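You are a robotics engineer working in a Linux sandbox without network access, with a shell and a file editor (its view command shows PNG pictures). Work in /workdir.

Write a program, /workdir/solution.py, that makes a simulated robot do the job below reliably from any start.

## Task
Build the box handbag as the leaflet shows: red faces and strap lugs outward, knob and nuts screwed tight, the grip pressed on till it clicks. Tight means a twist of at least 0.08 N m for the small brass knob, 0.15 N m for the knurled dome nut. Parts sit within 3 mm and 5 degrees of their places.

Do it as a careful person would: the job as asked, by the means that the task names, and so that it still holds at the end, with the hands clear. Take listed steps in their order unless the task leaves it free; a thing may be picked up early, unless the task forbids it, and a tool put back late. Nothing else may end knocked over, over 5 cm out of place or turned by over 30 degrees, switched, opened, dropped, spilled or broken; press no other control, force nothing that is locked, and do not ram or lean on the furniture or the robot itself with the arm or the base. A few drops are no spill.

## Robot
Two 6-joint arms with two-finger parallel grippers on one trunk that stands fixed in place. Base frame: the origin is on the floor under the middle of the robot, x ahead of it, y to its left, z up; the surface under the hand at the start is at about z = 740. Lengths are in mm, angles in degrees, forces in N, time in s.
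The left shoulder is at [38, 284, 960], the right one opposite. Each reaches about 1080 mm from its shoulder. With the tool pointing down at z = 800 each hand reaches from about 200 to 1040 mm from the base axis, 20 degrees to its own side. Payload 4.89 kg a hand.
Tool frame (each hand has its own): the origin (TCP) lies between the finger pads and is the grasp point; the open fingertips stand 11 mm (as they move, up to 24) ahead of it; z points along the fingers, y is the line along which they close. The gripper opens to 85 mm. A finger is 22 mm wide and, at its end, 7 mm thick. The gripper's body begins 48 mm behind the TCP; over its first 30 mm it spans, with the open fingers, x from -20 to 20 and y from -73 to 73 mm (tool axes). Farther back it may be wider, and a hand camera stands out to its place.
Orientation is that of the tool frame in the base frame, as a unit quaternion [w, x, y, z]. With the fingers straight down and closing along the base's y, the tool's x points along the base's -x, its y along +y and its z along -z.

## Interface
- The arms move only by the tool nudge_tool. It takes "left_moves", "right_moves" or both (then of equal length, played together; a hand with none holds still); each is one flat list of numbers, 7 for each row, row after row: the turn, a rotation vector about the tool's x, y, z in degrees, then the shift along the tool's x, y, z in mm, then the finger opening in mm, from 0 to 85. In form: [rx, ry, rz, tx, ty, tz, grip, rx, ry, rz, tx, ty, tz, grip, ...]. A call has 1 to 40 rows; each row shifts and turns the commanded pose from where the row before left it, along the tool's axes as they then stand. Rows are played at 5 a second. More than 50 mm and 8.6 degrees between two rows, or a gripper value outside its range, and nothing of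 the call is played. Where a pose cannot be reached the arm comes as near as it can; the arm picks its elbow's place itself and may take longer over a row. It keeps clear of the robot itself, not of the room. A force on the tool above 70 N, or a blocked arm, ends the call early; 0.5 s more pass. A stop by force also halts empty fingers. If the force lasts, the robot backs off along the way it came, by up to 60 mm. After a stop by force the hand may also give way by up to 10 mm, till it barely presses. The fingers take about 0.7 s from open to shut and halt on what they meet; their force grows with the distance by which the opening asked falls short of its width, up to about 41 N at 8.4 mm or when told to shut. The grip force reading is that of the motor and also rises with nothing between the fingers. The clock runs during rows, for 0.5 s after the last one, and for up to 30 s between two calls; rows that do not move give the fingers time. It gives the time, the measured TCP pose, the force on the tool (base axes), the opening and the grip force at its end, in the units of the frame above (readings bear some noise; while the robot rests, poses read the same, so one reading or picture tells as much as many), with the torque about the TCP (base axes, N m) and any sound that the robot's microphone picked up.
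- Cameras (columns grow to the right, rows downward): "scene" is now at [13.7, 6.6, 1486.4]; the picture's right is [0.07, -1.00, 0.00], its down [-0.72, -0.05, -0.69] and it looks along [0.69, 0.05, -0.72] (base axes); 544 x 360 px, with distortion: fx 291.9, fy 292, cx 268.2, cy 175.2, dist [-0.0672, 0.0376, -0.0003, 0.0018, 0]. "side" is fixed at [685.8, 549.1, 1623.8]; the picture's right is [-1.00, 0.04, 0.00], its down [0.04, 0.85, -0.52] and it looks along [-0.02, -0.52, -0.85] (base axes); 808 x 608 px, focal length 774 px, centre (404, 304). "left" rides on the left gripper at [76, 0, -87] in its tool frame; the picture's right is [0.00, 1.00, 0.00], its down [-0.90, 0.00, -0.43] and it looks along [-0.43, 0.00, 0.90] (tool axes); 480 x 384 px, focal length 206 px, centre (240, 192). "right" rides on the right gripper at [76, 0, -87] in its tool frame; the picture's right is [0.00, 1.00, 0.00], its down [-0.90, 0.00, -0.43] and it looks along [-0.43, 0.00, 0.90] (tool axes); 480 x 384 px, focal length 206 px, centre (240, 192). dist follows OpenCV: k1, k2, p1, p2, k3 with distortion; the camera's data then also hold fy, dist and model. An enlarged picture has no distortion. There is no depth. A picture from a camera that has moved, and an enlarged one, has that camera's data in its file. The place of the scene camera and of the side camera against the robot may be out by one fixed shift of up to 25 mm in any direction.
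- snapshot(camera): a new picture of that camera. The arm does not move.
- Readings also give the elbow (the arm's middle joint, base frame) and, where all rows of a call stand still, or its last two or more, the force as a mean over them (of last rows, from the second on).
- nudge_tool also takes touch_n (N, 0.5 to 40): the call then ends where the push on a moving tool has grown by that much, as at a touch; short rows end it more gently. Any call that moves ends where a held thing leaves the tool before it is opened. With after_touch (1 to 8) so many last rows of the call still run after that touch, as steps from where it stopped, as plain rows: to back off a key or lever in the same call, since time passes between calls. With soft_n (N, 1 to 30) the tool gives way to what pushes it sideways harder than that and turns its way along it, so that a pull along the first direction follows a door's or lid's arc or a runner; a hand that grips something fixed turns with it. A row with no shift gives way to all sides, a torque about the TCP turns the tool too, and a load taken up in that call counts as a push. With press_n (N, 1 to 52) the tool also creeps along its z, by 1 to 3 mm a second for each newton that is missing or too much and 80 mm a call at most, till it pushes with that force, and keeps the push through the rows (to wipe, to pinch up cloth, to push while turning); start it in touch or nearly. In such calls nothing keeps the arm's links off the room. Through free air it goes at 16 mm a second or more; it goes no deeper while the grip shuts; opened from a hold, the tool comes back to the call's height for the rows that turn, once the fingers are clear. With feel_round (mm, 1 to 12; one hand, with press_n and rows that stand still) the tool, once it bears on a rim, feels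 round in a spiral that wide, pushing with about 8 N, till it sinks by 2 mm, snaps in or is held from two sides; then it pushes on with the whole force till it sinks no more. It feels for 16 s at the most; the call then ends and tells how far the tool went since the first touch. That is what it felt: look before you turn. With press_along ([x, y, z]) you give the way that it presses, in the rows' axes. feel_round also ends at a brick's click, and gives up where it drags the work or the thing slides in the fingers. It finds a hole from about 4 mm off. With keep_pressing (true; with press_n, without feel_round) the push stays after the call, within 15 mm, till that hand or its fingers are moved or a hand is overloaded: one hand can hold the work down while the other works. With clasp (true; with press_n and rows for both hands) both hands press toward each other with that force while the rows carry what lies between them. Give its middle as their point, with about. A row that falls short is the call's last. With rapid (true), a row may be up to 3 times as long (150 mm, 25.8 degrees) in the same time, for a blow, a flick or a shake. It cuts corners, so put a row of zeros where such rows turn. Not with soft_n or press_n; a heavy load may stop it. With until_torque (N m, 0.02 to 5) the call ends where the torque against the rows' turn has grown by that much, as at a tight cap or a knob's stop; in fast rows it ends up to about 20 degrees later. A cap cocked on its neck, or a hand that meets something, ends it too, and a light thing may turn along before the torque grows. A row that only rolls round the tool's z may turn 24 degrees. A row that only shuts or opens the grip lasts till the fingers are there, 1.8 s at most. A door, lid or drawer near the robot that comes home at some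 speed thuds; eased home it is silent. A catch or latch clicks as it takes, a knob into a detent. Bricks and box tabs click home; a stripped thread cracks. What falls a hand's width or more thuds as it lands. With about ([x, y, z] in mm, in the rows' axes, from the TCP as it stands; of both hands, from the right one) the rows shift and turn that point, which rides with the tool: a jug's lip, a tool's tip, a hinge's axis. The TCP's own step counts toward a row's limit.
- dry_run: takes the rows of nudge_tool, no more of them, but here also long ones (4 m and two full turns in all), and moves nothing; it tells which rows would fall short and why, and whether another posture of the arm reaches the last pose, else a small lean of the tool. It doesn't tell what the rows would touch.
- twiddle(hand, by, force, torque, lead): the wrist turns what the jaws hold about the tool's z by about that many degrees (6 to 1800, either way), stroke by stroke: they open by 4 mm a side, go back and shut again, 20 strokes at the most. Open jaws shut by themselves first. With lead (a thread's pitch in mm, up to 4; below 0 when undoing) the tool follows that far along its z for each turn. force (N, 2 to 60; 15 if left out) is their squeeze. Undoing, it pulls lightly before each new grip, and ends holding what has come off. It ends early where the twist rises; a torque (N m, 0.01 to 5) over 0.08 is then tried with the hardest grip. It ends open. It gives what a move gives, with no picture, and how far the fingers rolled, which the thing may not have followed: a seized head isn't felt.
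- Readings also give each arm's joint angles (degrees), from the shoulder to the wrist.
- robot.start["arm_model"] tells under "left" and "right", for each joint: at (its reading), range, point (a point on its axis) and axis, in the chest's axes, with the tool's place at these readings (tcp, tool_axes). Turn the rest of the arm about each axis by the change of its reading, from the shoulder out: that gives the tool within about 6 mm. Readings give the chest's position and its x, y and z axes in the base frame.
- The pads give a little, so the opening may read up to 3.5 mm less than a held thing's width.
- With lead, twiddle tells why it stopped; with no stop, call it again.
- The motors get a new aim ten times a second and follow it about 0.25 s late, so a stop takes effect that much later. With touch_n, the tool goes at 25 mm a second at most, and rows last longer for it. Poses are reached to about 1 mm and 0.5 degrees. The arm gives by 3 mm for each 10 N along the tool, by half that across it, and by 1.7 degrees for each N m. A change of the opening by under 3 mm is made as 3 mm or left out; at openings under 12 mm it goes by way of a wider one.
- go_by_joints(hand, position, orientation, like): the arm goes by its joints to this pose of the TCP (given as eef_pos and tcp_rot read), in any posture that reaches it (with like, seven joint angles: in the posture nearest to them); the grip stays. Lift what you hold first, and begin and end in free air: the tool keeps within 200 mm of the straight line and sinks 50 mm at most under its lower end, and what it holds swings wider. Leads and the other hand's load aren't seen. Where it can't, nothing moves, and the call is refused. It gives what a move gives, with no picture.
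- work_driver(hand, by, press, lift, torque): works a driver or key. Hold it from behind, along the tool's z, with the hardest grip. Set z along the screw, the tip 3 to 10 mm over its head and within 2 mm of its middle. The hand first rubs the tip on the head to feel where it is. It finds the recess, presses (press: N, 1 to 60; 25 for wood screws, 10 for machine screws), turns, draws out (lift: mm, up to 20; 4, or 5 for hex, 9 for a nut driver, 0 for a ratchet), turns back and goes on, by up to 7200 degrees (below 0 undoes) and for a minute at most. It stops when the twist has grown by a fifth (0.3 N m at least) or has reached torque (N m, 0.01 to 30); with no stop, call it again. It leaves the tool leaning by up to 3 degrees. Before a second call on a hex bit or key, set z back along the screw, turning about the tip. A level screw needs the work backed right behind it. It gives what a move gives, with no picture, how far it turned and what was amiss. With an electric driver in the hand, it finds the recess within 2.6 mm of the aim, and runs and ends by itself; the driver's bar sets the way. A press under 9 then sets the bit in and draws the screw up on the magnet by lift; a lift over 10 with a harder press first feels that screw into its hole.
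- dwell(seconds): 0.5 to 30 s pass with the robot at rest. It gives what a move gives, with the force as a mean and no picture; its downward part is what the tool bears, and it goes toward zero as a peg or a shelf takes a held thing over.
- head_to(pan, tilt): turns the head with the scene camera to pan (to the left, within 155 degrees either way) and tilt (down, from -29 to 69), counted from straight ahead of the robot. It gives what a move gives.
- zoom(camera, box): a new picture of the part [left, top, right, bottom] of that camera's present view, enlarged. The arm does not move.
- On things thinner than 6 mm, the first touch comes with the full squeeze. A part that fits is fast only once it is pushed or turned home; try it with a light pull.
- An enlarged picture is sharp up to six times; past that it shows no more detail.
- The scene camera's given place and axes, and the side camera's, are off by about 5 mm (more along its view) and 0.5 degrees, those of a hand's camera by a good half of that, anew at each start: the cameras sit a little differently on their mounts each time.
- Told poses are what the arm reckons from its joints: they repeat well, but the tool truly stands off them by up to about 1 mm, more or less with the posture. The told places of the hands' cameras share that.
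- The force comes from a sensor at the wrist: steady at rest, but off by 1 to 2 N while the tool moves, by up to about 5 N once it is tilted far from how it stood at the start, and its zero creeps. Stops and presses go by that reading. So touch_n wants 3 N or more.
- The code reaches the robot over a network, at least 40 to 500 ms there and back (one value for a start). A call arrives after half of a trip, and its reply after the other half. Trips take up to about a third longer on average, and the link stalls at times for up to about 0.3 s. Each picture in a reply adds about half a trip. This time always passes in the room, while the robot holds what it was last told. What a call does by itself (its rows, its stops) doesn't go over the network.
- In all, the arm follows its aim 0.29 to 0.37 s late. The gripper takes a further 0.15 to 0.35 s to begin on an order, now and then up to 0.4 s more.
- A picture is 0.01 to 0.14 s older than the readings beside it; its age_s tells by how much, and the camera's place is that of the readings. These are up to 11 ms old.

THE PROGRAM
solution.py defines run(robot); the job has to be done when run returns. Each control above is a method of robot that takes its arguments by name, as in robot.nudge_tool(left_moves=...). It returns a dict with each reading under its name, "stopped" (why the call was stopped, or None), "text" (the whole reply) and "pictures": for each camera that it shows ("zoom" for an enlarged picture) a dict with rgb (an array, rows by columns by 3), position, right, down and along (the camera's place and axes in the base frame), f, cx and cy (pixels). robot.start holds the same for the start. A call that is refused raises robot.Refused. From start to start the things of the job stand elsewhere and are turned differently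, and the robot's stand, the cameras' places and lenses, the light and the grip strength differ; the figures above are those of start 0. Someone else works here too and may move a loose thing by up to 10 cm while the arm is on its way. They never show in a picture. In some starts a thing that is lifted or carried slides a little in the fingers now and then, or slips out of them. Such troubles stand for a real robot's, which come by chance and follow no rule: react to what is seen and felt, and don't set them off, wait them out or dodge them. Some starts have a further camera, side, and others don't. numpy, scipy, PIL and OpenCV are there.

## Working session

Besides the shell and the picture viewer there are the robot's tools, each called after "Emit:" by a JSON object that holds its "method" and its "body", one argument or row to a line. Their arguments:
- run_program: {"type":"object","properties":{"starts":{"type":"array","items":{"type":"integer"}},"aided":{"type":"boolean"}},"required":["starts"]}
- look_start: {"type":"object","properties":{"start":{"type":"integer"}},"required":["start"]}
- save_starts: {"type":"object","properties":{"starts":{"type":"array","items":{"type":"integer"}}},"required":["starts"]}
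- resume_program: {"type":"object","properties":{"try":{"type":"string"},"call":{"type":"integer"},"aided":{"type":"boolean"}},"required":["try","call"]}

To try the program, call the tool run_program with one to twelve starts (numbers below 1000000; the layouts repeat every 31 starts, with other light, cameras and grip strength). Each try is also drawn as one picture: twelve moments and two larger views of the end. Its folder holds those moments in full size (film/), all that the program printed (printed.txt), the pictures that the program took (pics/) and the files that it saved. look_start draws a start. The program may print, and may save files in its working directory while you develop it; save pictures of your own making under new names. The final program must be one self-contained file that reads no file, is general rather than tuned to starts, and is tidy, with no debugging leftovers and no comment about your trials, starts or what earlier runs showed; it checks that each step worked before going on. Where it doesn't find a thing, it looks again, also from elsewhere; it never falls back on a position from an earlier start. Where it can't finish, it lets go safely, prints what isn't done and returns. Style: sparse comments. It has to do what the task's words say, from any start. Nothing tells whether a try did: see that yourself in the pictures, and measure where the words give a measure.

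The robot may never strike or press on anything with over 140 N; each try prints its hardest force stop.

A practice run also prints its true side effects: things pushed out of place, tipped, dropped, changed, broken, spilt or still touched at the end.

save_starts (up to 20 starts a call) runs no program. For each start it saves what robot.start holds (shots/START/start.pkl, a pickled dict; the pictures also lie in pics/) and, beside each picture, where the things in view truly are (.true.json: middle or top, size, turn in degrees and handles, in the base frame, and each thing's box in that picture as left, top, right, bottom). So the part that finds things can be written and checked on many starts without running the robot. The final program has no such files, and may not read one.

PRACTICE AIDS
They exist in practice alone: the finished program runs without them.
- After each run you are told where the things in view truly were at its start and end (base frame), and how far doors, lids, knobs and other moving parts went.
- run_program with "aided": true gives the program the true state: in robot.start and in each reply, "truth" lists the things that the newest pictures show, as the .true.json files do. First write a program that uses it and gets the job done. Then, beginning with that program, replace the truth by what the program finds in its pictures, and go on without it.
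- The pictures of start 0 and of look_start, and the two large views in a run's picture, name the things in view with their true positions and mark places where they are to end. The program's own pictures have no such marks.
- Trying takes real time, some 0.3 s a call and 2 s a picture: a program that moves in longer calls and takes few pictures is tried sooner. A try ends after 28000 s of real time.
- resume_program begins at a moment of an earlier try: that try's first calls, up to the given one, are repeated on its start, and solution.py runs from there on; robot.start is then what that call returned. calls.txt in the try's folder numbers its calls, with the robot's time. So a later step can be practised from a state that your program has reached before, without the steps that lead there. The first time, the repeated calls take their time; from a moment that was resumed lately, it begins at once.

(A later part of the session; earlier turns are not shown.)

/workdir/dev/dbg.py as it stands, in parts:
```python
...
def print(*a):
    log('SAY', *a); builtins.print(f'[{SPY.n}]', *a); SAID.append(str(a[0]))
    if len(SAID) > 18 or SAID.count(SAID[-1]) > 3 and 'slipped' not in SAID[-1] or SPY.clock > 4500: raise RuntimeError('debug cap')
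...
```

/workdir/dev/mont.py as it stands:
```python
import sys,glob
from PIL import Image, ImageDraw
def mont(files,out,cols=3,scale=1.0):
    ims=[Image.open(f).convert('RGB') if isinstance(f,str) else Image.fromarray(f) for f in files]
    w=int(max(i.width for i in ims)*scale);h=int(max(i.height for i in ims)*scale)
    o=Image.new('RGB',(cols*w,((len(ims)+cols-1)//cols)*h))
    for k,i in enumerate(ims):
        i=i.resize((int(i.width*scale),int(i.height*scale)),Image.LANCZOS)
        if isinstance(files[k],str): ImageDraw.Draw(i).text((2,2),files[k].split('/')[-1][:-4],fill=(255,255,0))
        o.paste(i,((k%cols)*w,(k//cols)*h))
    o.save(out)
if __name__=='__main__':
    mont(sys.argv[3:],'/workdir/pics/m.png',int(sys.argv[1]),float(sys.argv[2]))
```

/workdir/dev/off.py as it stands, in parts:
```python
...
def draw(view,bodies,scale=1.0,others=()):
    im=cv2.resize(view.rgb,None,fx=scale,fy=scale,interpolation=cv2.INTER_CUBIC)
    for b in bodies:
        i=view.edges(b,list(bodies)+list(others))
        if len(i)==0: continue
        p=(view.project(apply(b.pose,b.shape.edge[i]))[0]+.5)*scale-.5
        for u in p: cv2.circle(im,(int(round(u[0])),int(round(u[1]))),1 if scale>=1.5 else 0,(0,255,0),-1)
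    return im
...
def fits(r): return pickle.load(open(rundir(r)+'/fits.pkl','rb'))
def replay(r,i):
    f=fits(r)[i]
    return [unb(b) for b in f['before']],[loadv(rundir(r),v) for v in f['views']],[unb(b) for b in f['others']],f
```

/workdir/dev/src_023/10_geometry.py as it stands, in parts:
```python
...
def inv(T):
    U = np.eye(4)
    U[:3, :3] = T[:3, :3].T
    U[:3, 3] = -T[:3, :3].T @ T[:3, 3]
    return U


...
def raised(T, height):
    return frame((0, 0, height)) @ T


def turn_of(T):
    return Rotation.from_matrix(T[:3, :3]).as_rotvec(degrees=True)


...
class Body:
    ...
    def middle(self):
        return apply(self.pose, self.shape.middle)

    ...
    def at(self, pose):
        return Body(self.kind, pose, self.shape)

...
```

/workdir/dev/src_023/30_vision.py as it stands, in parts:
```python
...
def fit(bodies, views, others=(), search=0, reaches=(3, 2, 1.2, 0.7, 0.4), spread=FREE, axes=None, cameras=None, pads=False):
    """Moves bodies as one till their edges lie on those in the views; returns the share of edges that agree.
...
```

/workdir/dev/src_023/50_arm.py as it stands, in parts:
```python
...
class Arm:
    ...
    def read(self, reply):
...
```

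View /workdir/runs/023_start4/film.png

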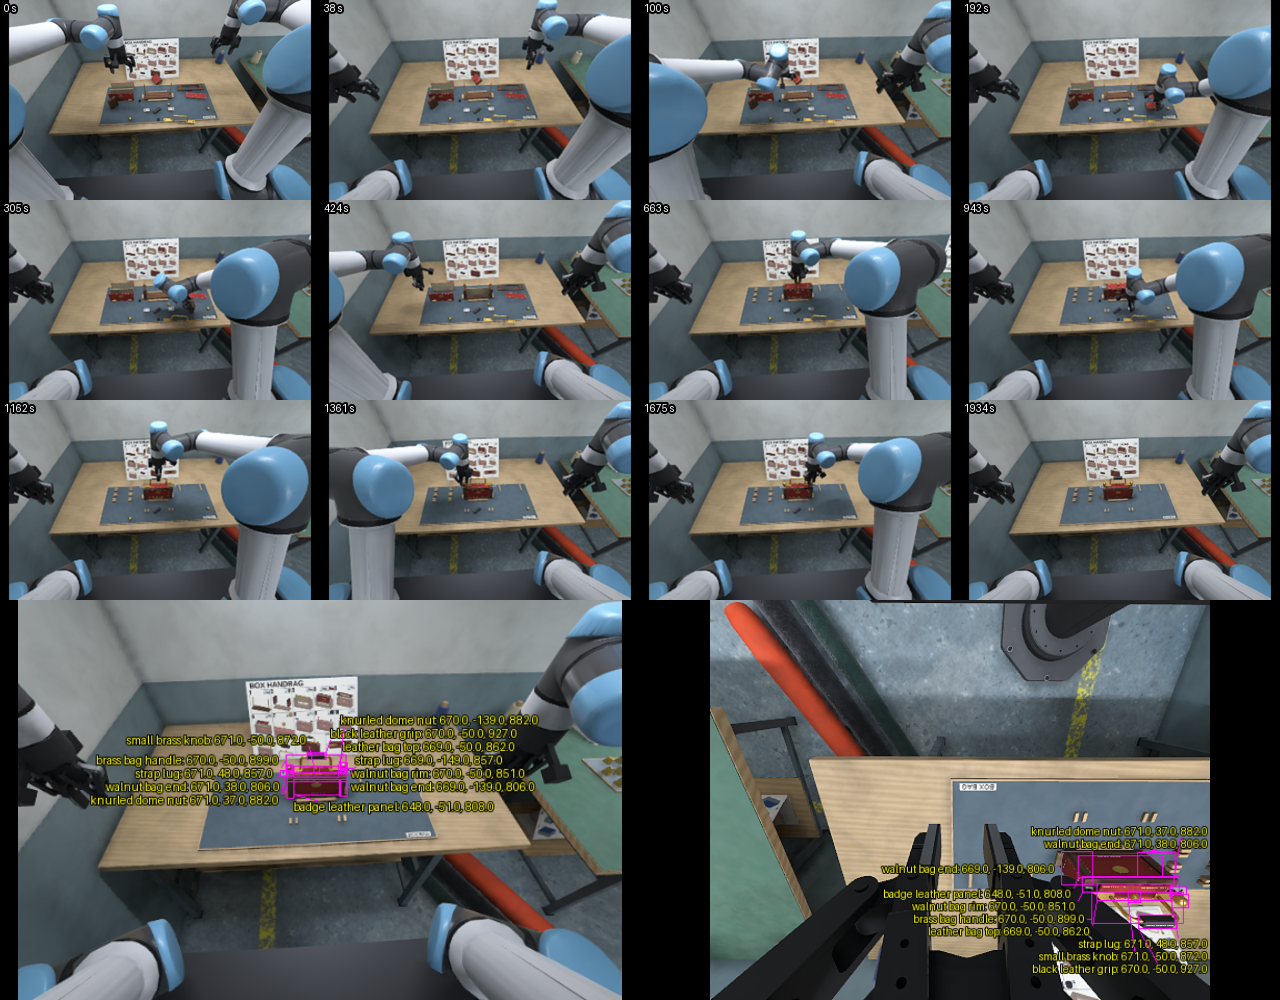

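```bash
cd /workdir; cat dev/show.py dev/off.py; grep -n "FIT.* \(seated\|verify\|from_afar\)" runs/023_start4/log.txt | tail -50 | cut -c1-200
```

```text
exec(open('/workdir/dev/off.py').read())
r=sys.argv[1];ims=[]
for i in sys.argv[2:]:
    B,V,O,f=replay(r,int(i))
    B=[unb(b) for b in f['after']]
    for v,x in list(zip(V,f['fixes']))[:4]:
        v.fix=x;im=draw(v,B,1.0,O);cv2.putText(im,f'{i} {f["who"]} {f["agree"]:.2f}',(4,14),0,.5,(255,255,0));ims.append(im)
mont(ims,'/workdir/pics/m.png',3,1.0)
import sys,glob,pickle,json,os
sys.path.insert(0,'/workdir/dev')
from mont import mont
for f in sorted(glob.glob('/workdir/dev/src/*.py')):
    exec(compile(open(f).read(),f,'exec'))
def draw(view,bodies,scale=1.0,others=()):
    im=cv2.resize(view.rgb,None,fx=scale,fy=scale,interpolation=cv2.INTER_CUBIC)
    for b in bodies:
        i=view.edges(b,list(bodies)+list(others))
        if len(i)==0: continue
        p=(view.project(apply(b.pose,b.shape.edge[i]))[0]+.5)*scale-.5
        for u in p: cv2.circle(im,(int(round(u[0])),int(round(u[1]))),1 if scale>=1.5 else 0,(0,255,0),-1)
    return im
def tool(p):
    T=frame(p['tcp'][0]);T[:3,:3]=p['tcp'][1];return T
def unpack(d,fix=np.eye(4)):
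    P=d['told'];v=View(dict(rgb=d['rgb'],position=P[:3,3],right=P[:3,0],down=P[:3,1],along=P[:3,2],f=d['f'],cx=d['centre'][0]+.5,cy=d['centre'][1]+.5),d['camera'],d.get('fix',fix),[gripper(*h) for h in d['hands']])
    return v
np.set_printoptions(suppress=True,precision=2,linewidth=170)
def six(T): return np.r_[T[:3, 3], turn_of(T)]
def unb(b): return gripper(b[1],b[2]) if b[0]=='gripper' else Body(b[0],b[1].copy())
def loadv(run,d):
    P=d['told'];fs=sorted(glob.glob(f'{run}/pics/*_zoom.png'),key=lambda f:int(f.split('/')[-1].split('_')[0]))[d['n']-1:]
    rgb=cv2.imread(fs[0])[...,::-1].copy()
    v=View(dict(rgb=rgb,position=P[:3,3],right=P[:3,0],down=P[:3,1],along=P[:3,2],f=d['f'],cx=d['centre'][0]+.5,cy=d['centre'][1]+.5),d['camera'],d['fix'],[unb(h) for h in d['hands']])
    v.n=d['n'];return v
def rundir(r): return r if '/' in r else glob.glob(f'/workdir/runs/{r}*')[0]
def fits(r): return pickle.load(open(rundir(r)+'/fits.pkl','rb'))
def replay(r,i):
    f=fits(r)[i]
    return [unb(b) for b in f['before']],[loadv(rundir(r),v) for v in f['views']],[unb(b) for b in f['others']],f
506:[407 973 w2225 c178] FIT186 verify base 0.84 moved [ 0.38  0.17  0.    0.    0.   -0.07] mid [669.66 -50.84 816.5 ] tilt 0
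507:[408 973 w2226 c178] FIT187 from_afar base 0.76 moved [-0. -0.  0. -0. -0.  0.] mid [669.66 -50.84 816.5 ] tilt 0
508:[408 973 w2226 c178] FIT188 seated lug 0.87 moved [ 0.48  0.14 -0.41 -0.2  -0.08 -0.22] mid [ 670.56 -149.34  856.59] tilt 0
509:[408 973 w2226 c178] FIT189 seated lug 0.92 moved [ 0.43  0.24 -4.29 -0.26  0.07 -0.2 ] mid [ 670.51 -149.25  856.71] tilt 0
510:[408 973 w2226 c178] FIT190 seated lug 0.45 moved [-0.81  1.84  0.24 -4.74 -0.55 -0.79] mid [ 669.27 -147.64  865.24] tilt 5
512:[408 973 w2226 c178] FIT191 verify lug 0.82 moved [ 0.4   0.35 -0.    0.    0.   -0.21] mid [ 670.48 -149.14  857.  ] tilt 0
560:[436 1037 w2289 c182] FIT209 from_afar tips 0.77 moved [-0.  0. -0. -0. -0.  0.] mid [670.28 -51.32 880.5 ] tilt 0
574:[449 1060 w2341 c182] FIT213 verify base 0.74 moved [-0.39  0.17  0.    0.    0.   -0.19] mid [669.26 -50.67 816.5 ] tilt 0
575:[450 1060 w2342 c182] FIT214 from_afar base 0.7 moved [-0.  0.  0.  0. -0. -0.] mid [669.26 -50.67 816.5 ] tilt 0
576:[450 1060 w2342 c182] FIT215 seated collar 0.86 moved [ 0.56 -0.13  0.61 -1.28  0.91 -0.17] mid [669.75  37.2  864.61] tilt 2
577:[450 1060 w2342 c182] FIT216 seated collar 0.85 moved [ 0.54 -0.18 -3.23 -1.26  0.99 -0.17] mid [669.73  37.15 864.77] tilt 2
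578:[450 1060 w2342 c182] FIT217 seated collar 0.52 moved [ 0.8   0.28 -0.54  0.09  0.86 -0.12] mid [669.99  37.61 871.46] tilt 1
580:[450 1060 w2342 c182] FIT218 verify collar 0.87 moved [ 0.66  0.14 -0.   -0.    0.    0.19] mid [669.85  37.47 864.  ] tilt 0
614:[472 1108 w2387 c185] FIT228 from_afar tips 0.72 moved [-0.  0.  0.  0.  0. -0.] mid [669.12 -50.42 880.5 ] tilt 0
627:[484 1129 w2422 c185] FIT232 verify base 0.76 moved [ 0.16  0.08  0.    0.    0.   -0.06] mid [669.42 -50.59 816.5 ] tilt 0
628:[485 1129 w2424 c186] FIT233 from_afar base 0.7 moved [-0.  0.  0.  0.  0. -0.] mid [669.42 -50.59 816.5 ] tilt 0
629:[485 1129 w2424 c186] FIT234 seated collar 0.89 moved [-0.48 -0.41  0.53  0.8   0.68 -0.15] mid [ 668.92 -139.    864.53] tilt 1
630:[485 1129 w2424 c186] FIT235 seated collar 0.89 moved [-0.51 -0.37 -3.38  0.73  0.58 -0.23] mid [ 668.9  -138.96  864.62] tilt 1
631:[485 1129 w2424 c186] FIT236 seated collar 0.52 moved [-0.19 -0.7  -0.08  0.18  1.6  -0.25] mid [ 669.22 -139.29  871.92] tilt 2
633:[485 1129 w2424 c186] FIT237 verify collar 0.89 moved [-0.38 -0.65 -0.    0.    0.   -0.03] mid [ 669.02 -139.24  864.  ] tilt 0
653:[498 1160 w2460 c188] FIT243 from_afar tips 0.7 moved [-0.  0.  0.  0.  0. -0.] mid [669.34 -50.42 880.5 ] tilt 0
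664:[508 1180 w2487 c190] FIT247 verify base 0.74 moved [ 0.04  0.24  0.   -0.    0.    0.  ] mid [669.46 -50.35 816.5 ] tilt 0
665:[509 1180 w2489 c191] FIT248 from_afar base 0.72 moved [-0.  0.  0.  0.  0. -0.] mid [669.46 -50.35 816.5 ] tilt 0
666:[509 1180 w2489 c191] FIT249 seated handle 0.75 moved [-0.24  0.83 -0.01  0.01 -0.03 -0.14] mid [669.22 -49.52 899.09] tilt 0
667:[509 1180 w2489 c191] FIT250 seated handle 0.75 moved [-0.26  0.83 -3.93  0.03 -0.04 -0.14] mid [669.2  -49.52 899.17] tilt 0
668:[509 1180 w2489 c191] FIT251 seated handle 0.51 moved [ 0.32  0.82 -1.46 -0.4   3.   -0.22] mid [669.78 -49.53 905.64] tilt 3
670:[509 1180 w2489 c191] FIT252 verify handle 0.67 moved [-0.25  0.84 -0.    0.   -0.   -0.14] mid [669.21 -49.5  899.1 ] tilt 0
694:[522 1210 w2536 c194] FIT262 from_afar tips 0.72 moved [-0.  0.  0.  0.  0. -0.] mid [670.01 -51.26 880.5 ] tilt 0
772:[597 1494 w3552 c195] FIT266 verify base 0.88 moved [ 0.05 -0.15  0.   -0.    0.   -0.  ] mid [669.51 -50.5  816.5 ] tilt 0
773:[598 1494 w3553 c195] FIT267 from_afar base 0.72 moved [-0.  0.  0.  0. -0. -0.] mid [669.51 -50.5  816.5 ] tilt 0
774:[598 1494 w3553 c195] FIT268 seated nut 0.86 moved [ 0.72  0.27  0.66 -0.2  -0.53 -0.07] mid [670.24  37.77 883.16] tilt 1
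775:[598 1494 w3553 c195] FIT269 seated nut 0.86 moved [ 0.68  0.21 -3.15 -0.12 -0.59 -0.04] mid [670.2   37.71 883.35] tilt 1
776:[598 1494 w3554 c195] FIT270 seated nut 0.83 moved [ 0.62  0.11 -6.72 -0.24 -0.02  0.24] mid [670.14  37.61 883.78] tilt 0
778:[598 1494 w3554 c195] FIT271 verify nut 0.75 moved [ 0.94  0.61  0.   -0.    0.   -0.41] mid [670.46  38.11 882.5 ] tilt 0
802:[611 1524 w3588 c198] FIT281 from_afar tips 0.73 moved [-0. -0.  0.  0.  0. -0.] mid [669.47 -49.7  880.5 ] tilt 0
880:[686 1808 w4201 c199] FIT285 verify base 0.0 moved [-0.  0.  0.  0.  0.  0.] mid [669.51 -50.5  816.5 ] tilt 0
881:[686 1808 w4202 c199] FIT286 verify base 0.54 moved [ 0.86  0.1  -0.    0.   -0.   -0.7 ] mid [670.37 -50.4  816.5 ] tilt 0
882:[687 1808 w4203 c200] FIT287 from_afar base 0.7 moved [ 0. -0. -0.  0.  0. -0.] mid [669.51 -50.5  816.5 ] tilt 0
883:[687 1808 w4203 c200] FIT288 seated nut 0.89 moved [ 0.05 -0.44  0.41  0.48 -0.47 -0.06] mid [ 669.54 -138.93  882.91] tilt 1
884:[687 1808 w4203 c200] FIT289 seated nut 0.89 moved [ 0.01 -0.39 -3.47  0.43 -0.56 -0.09] mid [ 669.51 -138.89  883.03] tilt 1
885:[687 1808 w4203 c200] FIT290 seated nut 0.85 moved [-0.07 -0.22 -6.94  0.32 -0.56  0.04] mid [ 669.42 -138.72  883.56] tilt 1
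887:[687 1808 w4204 c200] FIT291 verify nut 0.79 moved [ 0.21 -0.65  0.    0.   -0.    0.22] mid [ 669.7  -139.15  882.5 ] tilt 0
939:[729 1901 w4323 c204] FIT299 from_afar tips 0.72 moved [-0. -0.  0.  0.  0. -0.] mid [669.86 -50.6  880.5 ] tilt 0
953:[742 1926 w4367 c205] FIT303 verify base 0.0 moved [-0.  0.  0.  0.  0.  0.] mid [669.51 -50.5  816.5 ] tilt 0
954:[742 1926 w4368 c206] FIT304 verify base 0.54 moved [ 0.86  0.29 -0.    0.   -0.   -0.54] mid [670.37 -50.21 816.5 ] tilt 0
955:[743 1926 w4369 c206] FIT305 from_afar base 0.72 moved [ 0. -0. -0.  0.  0. -0.] mid [669.51 -50.5  816.5 ] tilt 0
956:[743 1926 w4369 c206] FIT306 seated grip 0.84 moved [ 0.83 -0.24 -0.18  0.12 -0.25 -0.1 ] mid [670.09 -49.89 925.82] tilt 0
957:[743 1926 w4369 c206] FIT307 seated grip 0.87 moved [ 0.47 -0.22 -2.65  0.16 -0.36 -0.1 ] mid [669.73 -49.87 927.35] tilt 0
958:[743 1926 w4369 c206] FIT308 seated grip 0.57 moved [-0.92 -0.09  0.   -0.36 -2.65 -0.25] mid [668.34 -49.74 934.  ] tilt 3
960:[743 1926 w4369 c206] FIT309 verify grip 0.89 moved [ 0.78 -0.14  0.    0.   -0.   -0.14] mid [670.03 -49.8  926.  ] tilt 0
```

```bash
cd /workdir; export OMP_NUM_THREADS=1 OPENBLAS_NUM_THREADS=1; cat > dev/x.py <<'E'
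exec(open('/workdir/dev/off.py').read())
r='runs/023_start4'
F=fits(r)
ims=[]
for i,f in enumerate(F):
    if f['who']=='seated' and F[i-1]['who']!='seated' and f['n']>340:
        B,V,O,f=replay(r,i)
        top=[b for b in O if b.kind=='top'][0]
        kn=[b for b in O+B if b.kind=='knob'][0]
        out=[]
        for h in (0,4):
            t=[b.at(raised(b.pose,h)) for b in (top,kn)]
            a=fit(t,V,[b for b in O if b is not top and b is not kn],reaches=(2,1.2,0.7,0.5),spread=(2,2,2,2,2,2))
            out.append((round(a,2),t[0].middle.round(1),turn_of(inv(top.pose)@t[0].pose).round(1)))
        print(i,f['n'],B[0].kind,out)
        ims.append(draw(V[-1],[top,kn],1.0,O))
mont(ims,'/workdir/pics/m.png',3,1.0)
E
python3 dev/x.py
```

```text
154 348 knob [(np.float64(0.85), array([669.9, -50.6, 858.9]), array([-0. , -0.3,  1. ])), (np.float64(0.64), array([669.9, -50.4, 860.3]), array([-1.8, -1.2,  1. ]))]
171 382 lug [(np.float64(0.81), array([669.4, -51.9, 858.8]), array([-0. , -0.3,  0.8])), (np.float64(0.64), array([669.3, -51.4, 860.3]), array([-3.2, -0.6,  0.8]))]
188 408 lug [(np.float64(0.82), array([669.8, -51.7, 858.8]), array([-0.4, -0.4,  0.9])), (np.float64(0.64), array([669.6, -50.9, 860.8]), array([-2.8, -0.6,  1. ]))]
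215 450 collar [(np.float64(0.57), array([668. , -51.4, 860.8]), array([ 1.1,  1.9, -2.3])), (np.float64(0.59), array([668. , -51.8, 863.8]), array([ 2.4,  1.2, -1.9]))]
234 485 collar [(np.float64(0.54), array([668.4, -51.5, 860.6]), array([ 1.9,  1.7, -1.9])), (np.float64(0.56), array([668.3, -51.6, 863.3]), array([ 2.2,  0.8, -1.5]))]
249 509 handle [(np.float64(0.44), array([667.9, -50.8, 861.3]), array([ 1.3,  1.7, -2. ])), (np.float64(0.43), array([669.3, -51.1, 862.7]), array([ 1.7, -0.1, -0.7]))]
268 598 nut [(np.float64(0.63), array([668.8, -51.2, 860.4]), array([ 1.7,  2.5, -2.3])), (np.float64(0.66), array([668.6, -51.2, 863.4]), array([ 2.8,  1.2, -2.1]))]
288 687 nut [(np.float64(0.56), array([669.7, -50.8, 858.9]), array([-0.4,  0.2, -1.4])), (np.float64(0.64), array([669.7, -51.1, 862.5]), array([ 2.4,  0.5, -1.6]))]
306 743 grip [(np.float64(0.6), array([669.9, -49.9, 858.6]), array([-0.8,  1.4, -1.7])), (np.float64(0.69), array([669.6, -49.2, 862.2]), array([ 5.1,  2.1, -2.3]))]
```

```bash
cd /workdir; awk -F'[][ ]' '$2>=408 && $2<=460' runs/023_start4/log.txt | cut -c1-250 | grep -v "FIT.* inspect" | head -120
```

```text
[408 973 w2226 c178] FIT187 from_afar base 0.76 moved [-0. -0.  0. -0. -0.  0.] mid [669.66 -50.84 816.5 ] tilt 0
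[408 973 w2226 c178] FIT188 seated lug 0.87 moved [ 0.48  0.14 -0.41 -0.2  -0.08 -0.22] mid [ 670.56 -149.34  856.59] tilt 0
[408 973 w2226 c178] FIT189 seated lug 0.92 moved [ 0.43  0.24 -4.29 -0.26  0.07 -0.2 ] mid [ 670.51 -149.25  856.71] tilt 0
[408 973 w2226 c178] FIT190 seated lug 0.45 moved [-0.81  1.84  0.24 -4.74 -0.55 -0.79] mid [ 669.27 -147.64  865.24] tilt 5
[408 973 w2226 c178] seated True TRUTH [([669.0, 48.0, 857.0], 90.0, 5), ([670.0, -149.0, 857.0], -90.0, 0)]
[408 973 w2226 c178] FIT191 verify lug 0.82 moved [ 0.4   0.35 -0.    0.    0.   -0.21] mid [ 670.48 -149.14  857.  ] tilt 0
[408 973 w2227 c179] swing -0.4 [-0.27  0.76 -0.02] TRUTH [([669.0, 48.0, 857.0], 90.0, 5), ([670.0, -149.0, 857.0], -90.0, 0)]
[408 973 w2227 c179] swing -0.2 [ 0.44  0.33 -0.  ] TRUTH [([669.0, 48.0, 857.0], 90.0, 5), ([670.0, -149.0, 857.0], -90.0, 0)]
[408 973 w2227 c179] STEP collar
[408 973 w2228 c180] DO take right collar [   2.    6.   28.  102. -133.   13.] 26.5
[409 984 w2233 c180]   nudge r 25  [513.3, 58.5, 863.4] F [-1.2, 0.7, 0.9] T [-0.09, -0.12, -0.04] w 26.4 j -126.8 
[411 986 w2235 c180]   nudge r 5  [613.3, 84.0, 840.1] F [-1.0, 1.2, 1.3] T [-0.17, -0.08, -0.06] w 26.4 j -130.3 
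[412 986 w2236 c181] inspect True TRUTH [([635.0, 78.0, 754.0], 171.0, 0), ([477.0, -42.0, 754.0], 175.0, 0)]
[413 989 w2237 c181]   nudge r 3  [621.1, 82.1, 806.7] F [-1.6, 1.1, 0.8] T [-0.17, -0.19, -0.05] w 26.4 j -130.8 
[414 992 w2239 c181]   nudge r 9 {'touch_n': 5} [629.0, 80.7, 778.3] F [-1.1, 1.3, 1.3] T [-0.18, -0.11, -0.06] w 26.4 j -131.2 
[415 994 w2243 c181]   nudge r 3  [629.2, 80.7, 777.5] F [-1.2, 1.0, 1.5] T [-0.13, -0.1, -0.04] w 17.6 j -131.2 
[416 994 w2245 c181] FIT198 measure_hold collar 0.77 moved [-0.07 -0.02 -0.   -0.    0.   -0.  ] mid [634.78  79.3  753.4 ] tilt 0
[416 994 w2245 c181] measure_hold 0.77 hold [-0.03 -0.02  0.15 -0.    0.05 -0.  ]
[417 996 w2249 c181]   nudge r 5  [628.7, 80.7, 806.8] F [-1.3, 1.2, 0.4] T [-0.18, -0.17, -0.06] w 17.6 j -131.2 
[417 996 w2249 c181] DO put_down right [540. 100. 749.   0.   0.  90.]
[418 999 w2251 c181]   nudge r 6  [533.4, 100.6, 812.4] F [-1.4, 0.8, 0.8] T [-0.11, -0.16, -0.04] w 17.6 j -125.0 
[419 1003 w2257 c181]   nudge r 16 {'touch_n': 4} [533.3, 100.4, 777.5] F [-1.4, 0.9, 1.2] T [-0.12, -0.16, -0.05] w 17.6 j -125.0 stopped in row 16 (right hand): the force on the tool changed by as much as was asked; the commanded pose now lies on t
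[420 1005 w2261 c181]   nudge r 3  [533.8, 100.5, 778.3] F [-1.2, 1.3, 1.0] T [-0.18, -0.12, -0.05] w 17.6 j -125.1 
[421 1006 w2263 c181]   nudge r 3  [533.7, 100.5, 778.3] F [-1.0, 1.2, 1.0] T [-0.17, -0.1, -0.06] w 26.4 j -125.1 
[422 1009 w2264 c181]   nudge r 7  [518.9, 104.8, 835.8] F [-0.8, 1.1, 1.0] T [-0.14, -0.07, -0.07] w 26.4 j -123.9 
[422 1009 w2264 c181] STEP collar
[422 1009 w2264 c181] DO take left collar [  0.   0.  25. 127. 127.  -0.] 33.5
[423 1015 w2268 c181]   nudge r 25  [379.8, -408.3, 1102.1] F [-0.3, 0.9, 0.7] T [-0.12, -0.02, -0.02] w 26.4 j -22.4 
[424 1017 w2268 c181]   nudge r 3  [380.9, -410.2, 1100.0] F [-0.2, 0.8, 0.4] T [-0.12, -0.02, -0.01] w 26.4 j -23.1 
[425 1020 w2271 c181]   nudge l 13  [620.2, 150.5, 882.5] F [0.2, 0.3, -0.8] T [-0.06, 0.03, 0.03] w 33.6 j 13.4 
[427 1023 w2273 c181]   nudge l 5  [540.7, 100.1, 838.6] F [0.1, 0.4, -0.2] T [-0.05, 0.02, 0.02] w 33.6 j 20.4 
[428 1023 w2274 c181] inspect True TRUTH [([540.0, 99.0, 754.0], 168.0, 0), ([477.0, -42.0, 754.0], 175.0, 0)]
[429 1026 w2275 c181]   nudge l 3  [540.6, 99.6, 803.4] F [0.2, 0.3, -0.3] T [-0.05, 0.03, 0.05] w 33.6 j 20.5 
[430 1028 w2277 c181]   nudge l 8 {'touch_n': 5} [540.4, 98.3, 773.4] F [0.2, 0.1, -0.3] T [-0.03, 0.02, 0.03] w 33.6 j 20.1 
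[431 1030 w2279 c181]   nudge l 3  [540.4, 98.3, 773.4] F [-0.1, -0.1, -0.3] T [0.0, -0.01, 0.03] w 18.0 j 20.1 
[432 1030 w2280 c181] FIT206 measure_hold collar 0.83 moved [-0.57 -0.08 -0.    0.    0.    0.  ] mid [540.64  98.73 754.06] tilt 0
[432 1030 w2280 c181] measure_hold 0.83 hold [-0.4  -0.12 -0.28  0.    0.11 -0.  ]
[433 1033 w2282 c181]   nudge l 5  [540.4, 99.4, 803.4] F [0.0, 0.2, -1.1] T [-0.05, -0.01, 0.01] w 18.0 j 20.0 
[433 1033 w2282 c181] DO mount left collar [ 88.   0. 110.   0.   0. -75.]
[434 1037 w2287 c181]   nudge l 15  [681.7, -5.6, 928.8] F [0.0, 0.1, -0.6] T [-0.03, 0.0, 0.04] w 18.0 j -50.7 
[435 1037 w2287 c181] FIT208 sight tips 0.86 moved [ 0.62 -0.48 -0.   -0.   -0.   -0.  ] mid [670.28 -51.32 880.5 ] tilt 0
[436 1037 w2289 c182] FIT209 from_afar tips 0.77 moved [-0.  0. -0. -0. -0.  0.] mid [670.28 -51.32 880.5 ] tilt 0
[437 1037 w2290 c182] FIT210 measure_hold collar 0.82 moved [ 0.01 -0.02 -0.    0.    0.   -0.  ] mid [682.44  -6.73 909.03] tilt 0
[437 1037 w2290 c182] FIT211 measure_hold collar 0.82 moved [ 0. -0. -0.  0.  0. -0.] mid [682.44  -6.73 909.03] tilt 0
[437 1037 w2290 c182] measure_hold 0.82 hold [-0.39 -0.14 -0.28  0.    0.11 -0.  ]
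[438 1042 w2293 c182]   nudge l 6  [669.8, 36.8, 920.4] F [0.8, -0.5, -0.8] T [0.06, 0.12, 0.03] w 18.0 j -53.4 
[439 1043 w2295 c182]   nudge l 3 {'touch_n': 6} [669.8, 36.7, 909.4] F [-0.1, 0.2, -0.3] T [-0.03, 0.0, 0.05] w 18.0 j -53.4 
[440 1047 w2305 c182]   nudge l 11 {'touch_n': 6} [669.8, 37.0, 891.5] F [-0.5, 0.4, -0.3] T [0.02, 0.1, 0.03] w 18.0 j -53.4 
[441 1048 w2310 c182]   nudge l 1 {'touch_n': 7} [670.2, 36.9, 889.7] F [-0.4, 0.4, -1.0] T [-0.01, 0.11, 0.04] w 18.0 j -53.4 
[442 1050 w2321 c182]   nudge l 5 {'touch_n': 6} [670.0, 37.1, 883.1] F [-1.1, 0.1, 4.2] T [0.06, 0.01, 0.02] w 18.0 j -53.4 
[442 1050 w2321 c182] lower -0.3
[443 1052 w2332 c182]   nudge l 3  [670.0, 37.1, 883.1] F [0.4, 0.5, -0.5] T [-0.06, 0.06, 0.03] w 25.6 j -53.4 
[444 1054 w2336 c182]   nudge l 6  [670.7, 37.1, 940.5] F [-0.1, 0.1, -1.0] T [-0.02, -0.02, 0.02] w 25.6 j -53.4 
[445 1056 w2337 c182]   nudge l 3  [669.4, 37.2, 943.5] F [0.3, 0.3, -1.1] T [-0.05, 0.04, 0.02] w 25.6 j -53.4 
[446 1060 w2339 c182]   nudge l 12  [710.0, -51.4, 940.2] F [0.1, 0.5, -0.4] T [-0.08, 0.03, 0.03] w 25.6 j 26.4 
[449 1060 w2341 c182] FIT213 verify base 0.74 moved [-0.39  0.17  0.    0.    0.   -0.19] mid [669.26 -50.67 816.5 ] tilt 0
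[450 1060 w2342 c182] FIT214 from_afar base 0.7 moved [-0.  0.  0.  0. -0. -0.] mid [669.26 -50.67 816.5 ] tilt 0
[450 1060 w2342 c182] FIT215 seated collar 0.86 moved [ 0.56 -0.13  0.61 -1.28  0.91 -0.17] mid [669.75  37.2  864.61] tilt 2
[450 1060 w2342 c182] FIT216 seated collar 0.85 moved [ 0.54 -0.18 -3.23 -1.26  0.99 -0.17] mid [669.73  37.15 864.77] tilt 2
[450 1060 w2342 c182] FIT217 seated collar 0.52 moved [ 0.8   0.28 -0.54  0.09  0.86 -0.12] mid [669.99  37.61 871.46] tilt 1
[450 1060 w2342 c182] seated True TRUTH [([670.0, 37.0, 864.0], 95.0, 0), ([477.0, -42.0, 754.0], 175.0, 0)]
[450 1060 w2342 c182] FIT218 verify collar 0.87 moved [ 0.66  0.14 -0.   -0.    0.    0.19] mid [669.85  37.47 864.  ] tilt 0
[450 1060 w2342 c182] swing -0.1 [0.47 0.06 0.  ] TRUTH [([670.0, 48.0, 857.0], 90.0, 0), ([668.0, -149.0, 857.0], -95.0, 0)]
[450 1060 w2342 c183] swing -4.3 [-0.1  0.2 -0. ] TRUTH [([670.0, 48.0, 857.0], 90.0, 0), ([668.0, -149.0, 857.0], -95.0, 0)]
[451 1067 w2345 c183]   nudge l 17  [379.5, 410.0, 1099.1] F [0.0, -0.2, -0.8] T [0.02, 0.0, 0.03] w 25.6 j -23.2 
[452 1071 w2348 c183]   nudge r 15  [669.2, -162.2, 940.1] F [-0.5, 0.5, 0.9] T [-0.08, -0.07, -0.02] w 56.4 j -78.9 
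[453 1071 w2349 c183] swing -5.0 [0.01 1.23 0.01] TRUTH [([670.0, 48.0, 857.0], 90.0, 0), ([668.0, -149.0, 857.0], -95.0, 0)]
[454 1074 w2350 c183]   nudge r 3  [669.6, -161.4, 916.4] F [-0.2, 0.3, 0.8] T [-0.03, -0.02, -0.01] w 56.4 j -78.8 
[455 1077 w2352 c183]   nudge r 11 {'touch_n': 5} [669.3, -161.2, 874.4] F [-0.4, 0.7, 0.6] T [-0.09, -0.05, -0.02] w 56.4 j -78.8 
[456 1079 w2357 c183]   nudge r 3  [669.3, -161.3, 874.5] F [-0.5, 0.5, 1.1] T [-0.09, -0.08, -0.02] w 22.0 j -78.8 
[457 1081 w2362 c183]   nudge r 3  [669.4, -161.3, 874.5] F [-0.5, 0.8, 0.8] T [-0.1, -0.07, -0.02] w 34.4 j -78.8 
[458 1084 w2363 c183]   nudge r 7  [669.8, -161.2, 939.0] F [-0.9, 0.2, 0.6] T [-0.03, -0.12, -0.02] w 34.4 j -78.8 
[459 1085 w2364 c183]   nudge r 3  [669.7, -162.1, 939.9] F [-0.5, 0.5, 1.0] T [-0.07, -0.05, -0.01] w 56.4 j -78.8 
[460 1085 w2365 c183] swing -0.3 [-0.04  1.44  0.02] TRUTH [([670.0, 48.0, 857.0], 90.0, 0), ([669.0, -148.0, 857.0], -90.0, 0)]
[460 1085 w2365 c183] straighten False
[460 1085 w2365 c183] STEP collar
[460 1085 w2365 c183] DO take right collar [  -0.   -0.   25. -110.  143.    0.] 33.5
```

```bash
cd /workdir; export OMP_NUM_THREADS=1 OPENBLAS_NUM_THREADS=1; cat > dev/x.py <<'E'
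exec(open('/workdir/dev/off.py').read())
r='runs/023_start4'
F=fits(r)
ims=[]
for i in (187,209,214,228):
    B,V,O,f=replay(r,i)
    v=V[0]; v.fix=f['fixes'][0]
    ims.append(cv2.resize(v.rgb,None,fx=1.4,fy=1.4,interpolation=cv2.INTER_CUBIC))
mont(ims,'/workdir/pics/m.png',2,1.0)
E
python3 dev/x.py
```

```text
(no output)
```

View /workdir/pics/m.png

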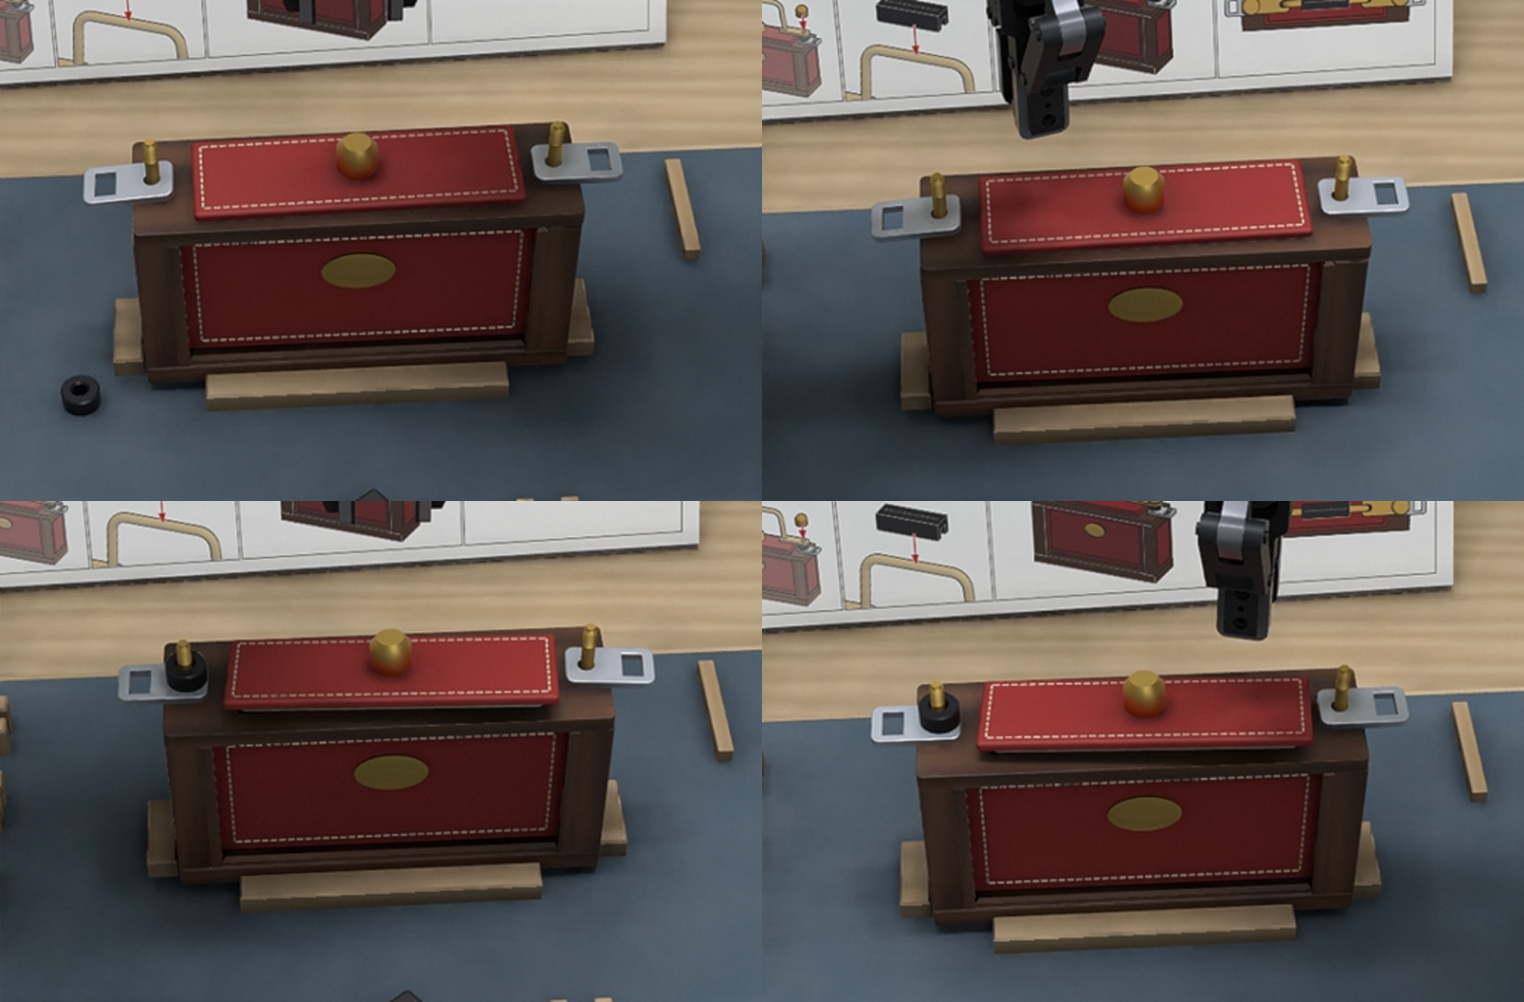

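```bash
cd /workdir; awk -F'[][ ]' '$2>=785 && $2<=860' runs/023_start11/log.txt | cut -c1-260 | grep -v " nudge" | head -40; echo; awk -F'[][ ]' '$2>=776 && $2<=822' runs/023_start18/log.txt | cut -c1-260 | grep -v " nudge" | head; echo;  awk -F'[][ ]' '$2>=1200 && $2<=1250' runs/023_start14/log.txt | cut -c1-260 | grep -v " nudge" | head
```

```text
[786 1928 w4462 c228]   twidd r 0 {'by': 110, 'force': 15, 'torque': 0.22, 'lead': 1.0} [669.1, -87.9, 899.2] F [-0.2, 1.6, 0.0] T [-0.23, -0.07, -0.01] w 31.2 j -123.1 fingers rolled: 1.0 strokes: 2 stopped: the twist at the wrist rose to the torque asked for
[794 1939 w4471 c228] FIT315 verify base 0.0 moved [ 0.  0.  0. -0.  0. -0.] mid [669.11   4.25 816.5 ] tilt 0
[794 1939 w4472 c229] FIT316 verify base 0.47 moved [ 1.37 -1.8  -0.    0.    0.    0.76] mid [670.48   2.45 816.5 ] tilt 0
[795 1939 w4473 c229] FIT317 from_afar base 0.5 moved [ 0. -0. -0. -0. -0.  0.] mid [669.11   4.25 816.5 ] tilt 0
[795 1939 w4473 c229] FIT318 seated nut 0.37 moved [ 0.99 -2.08 -1.79 -0.85  1.77 -0.42] mid [668.79 -85.82 880.71] tilt 2
[795 1939 w4473 c229] FIT319 seated nut 0.81 moved [ 1.95 -4.53 -3.07  0.23 -0.23 -0.27] mid [669.75 -88.27 883.43] tilt 0
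[795 1939 w4473 c229] FIT320 seated nut 0.57 moved [ 0.58 -0.94 -0.14 -1.25 -0.88 -0.24] mid [668.38 -84.68 890.36] tilt 2
[795 1939 w4473 c229] seated False TRUTH [([671.0, 88.0, 882.0], 156.0, 0), ([670.0, -88.0, 882.0], -113.0, 0)]
[795 1939 w4473 c229] SAY the nut does not sit in its place
[795 1939 w4473 c229] STEP survey
[834 1988 w4521 c234] STOCK FIT321 0s missing [] grip[520,0,757]t0 nut[670,-89,883]t0
[834 1988 w4521 c234] STEP nut
[834 1988 w4522 c235] DO take right nut [   0.    0.   29.   69. -166.    0.] 36.6
[838 2004 w4531 c235] FIT322 inspect nut 0.86 moved [-0.13  0.42 -0.   -0.    0.   -2.16] mid [669.85 -88.26 882.5 ] tilt 0
[838 2004 w4531 c235] FIT323 inspect nut 0.72 moved [-0.03 -0.05 -5.81 -2.58 -0.46  0.45] mid [669.96 -88.73 876.69] tilt 177
[838 2004 w4531 c235] FIT324 inspect nut 0.53 moved [ 1.99  0.01 -1.59  0.68 -0.03 -4.68] mid [671.97 -88.67 880.91] tilt 90
[838 2004 w4531 c236] FIT325 inspect nut 0.57 moved [-0.84  0.51 -7.09 -4.13  0.01 -0.24] mid [669.14 -88.18 875.41] tilt 90
[838 2004 w4531 c236] FIT326 inspect nut 0.53 moved [ 1.03 -0.03 -3.21  0.16  2.12 -8.51] mid [671.02 -88.71 879.29] tilt 90
[838 2004 w4532 c236] FIT327 inspect nut 0.53 moved [ -0.18  -1.08  -4.68 -13.51   3.35  -2.72] mid [669.8  -89.76 877.82] tilt 76
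[838 2004 w4532 c236] inspect True TRUTH [([671.0, 88.0, 882.0], 156.0, 0), ([670.0, -88.0, 882.0], -113.0, 0)]
[842 2011 w4541 c236] FIT328 measure_hold nut 0.72 moved [-0.3   0.02 -0.    0.    0.   -0.  ] mid [669.24 -88.3  882.5 ] tilt 0
[842 2011 w4541 c236] measure_hold 0.72 hold [-0.86  0.03 -0.17  0.   -0.11 -0.  ]
[843 2014 w4550 c236] DO mount right nut [-88.   0. 124.   0.   0. -45.]
[844 2016 w4562 c236] SAY the nut slipped out of the fingers
[844 2016 w4562 c236] STEP survey

[781 1659 w4076 c214] FIT311 verify base 0.0 moved [-0.  0.  0. -0. -0.  0.] mid [671.31   0.16 816.5 ] tilt 0
[781 1659 w4076 c214] FIT312 verify base 0.53 moved [ 0.53 -1.79  0.   -0.   -0.    0.36] mid [671.84  -1.63 816.5 ] tilt 0
[782 1659 w4078 c215] FIT313 from_afar base 0.78 moved [ 0. -0. -0. -0.  0.  0.] mid [671.31   0.16 816.5 ] tilt 0
[782 1659 w4078 c215] FIT314 seated nut 0.6 moved [ 0.2   0.02  1.72  1.01 -1.29  0.07] mid [671.29 -87.82 884.22] tilt 2
[782 1659 w4078 c215] FIT315 seated nut 0.72 moved [ 0.37 -0.59 -1.09 -1.13 -0.97 -0.23] mid [671.46 -88.44 885.41] tilt 1
[782 1659 w4078 c215] FIT316 seated nut 0.72 moved [ 0.01  0.37 -2.97 -1.95 -1.47  0.32] mid [671.09 -87.48 887.53] tilt 2
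[782 1659 w4078 c215] seated False TRUTH [([671.0, 87.0, 882.0], -4.0, 0), ([671.0, -89.0, 882.0], 123.0, 0)]
[782 1659 w4078 c215] SAY the nut does not sit in its place
[782 1659 w4078 c215] STEP survey
[821 1696 w4124 c220] STOCK FIT317 0s missing [] grip[522,0,758]t90 nut[672,-89,883]t0

[1207 2466 w5116 c411] FIT352 verify base 0.0 moved [ 0.  0.  0. -0.  0.  0.] mid [622.47 -99.73 816.5 ] tilt 0
[1207 2466 w5117 c412] FIT353 verify base 0.48 moved [-2.3   0.63 -0.   -0.   -0.    0.6 ] mid [620.17 -99.1  816.5 ] tilt 0
[1208 2466 w5119 c412] FIT354 from_afar base 0.72 moved [-0.  0.  0. -0. -0.  0.] mid [622.47 -99.73 816.5 ] tilt 0
[1208 2466 w5119 c412] FIT355 seated grip 0.81 moved [-3.29  0.71  3.15 -0.02 -1.46  0.23] mid [619.89 -99.42 929.15] tilt 1
[1208 2466 w5119 c412] FIT356 seated grip 0.68 moved [-3.06  0.77  0.08 -0.18  2.27  0.21] mid [620.12 -99.35 930.08] tilt 2
[1208 2466 w5119 c413] FIT357 seated grip 0.46 moved [ 1.38  0.38 -2.56 -0.59  6.   -0.52] mid [624.56 -99.74 931.44] tilt 6
[1208 2466 w5119 c413] seated False TRUTH [([620.0, -100.0, 927.0], 91.0, 0)]
[1208 2466 w5119 c413] SAY the grip does not sit in its place
[1208 2466 w5119 c413] STEP survey
[1248 2509 w5161 c416] STOCK FIT358 0s missing [] grip[623,-100,926]t0
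```

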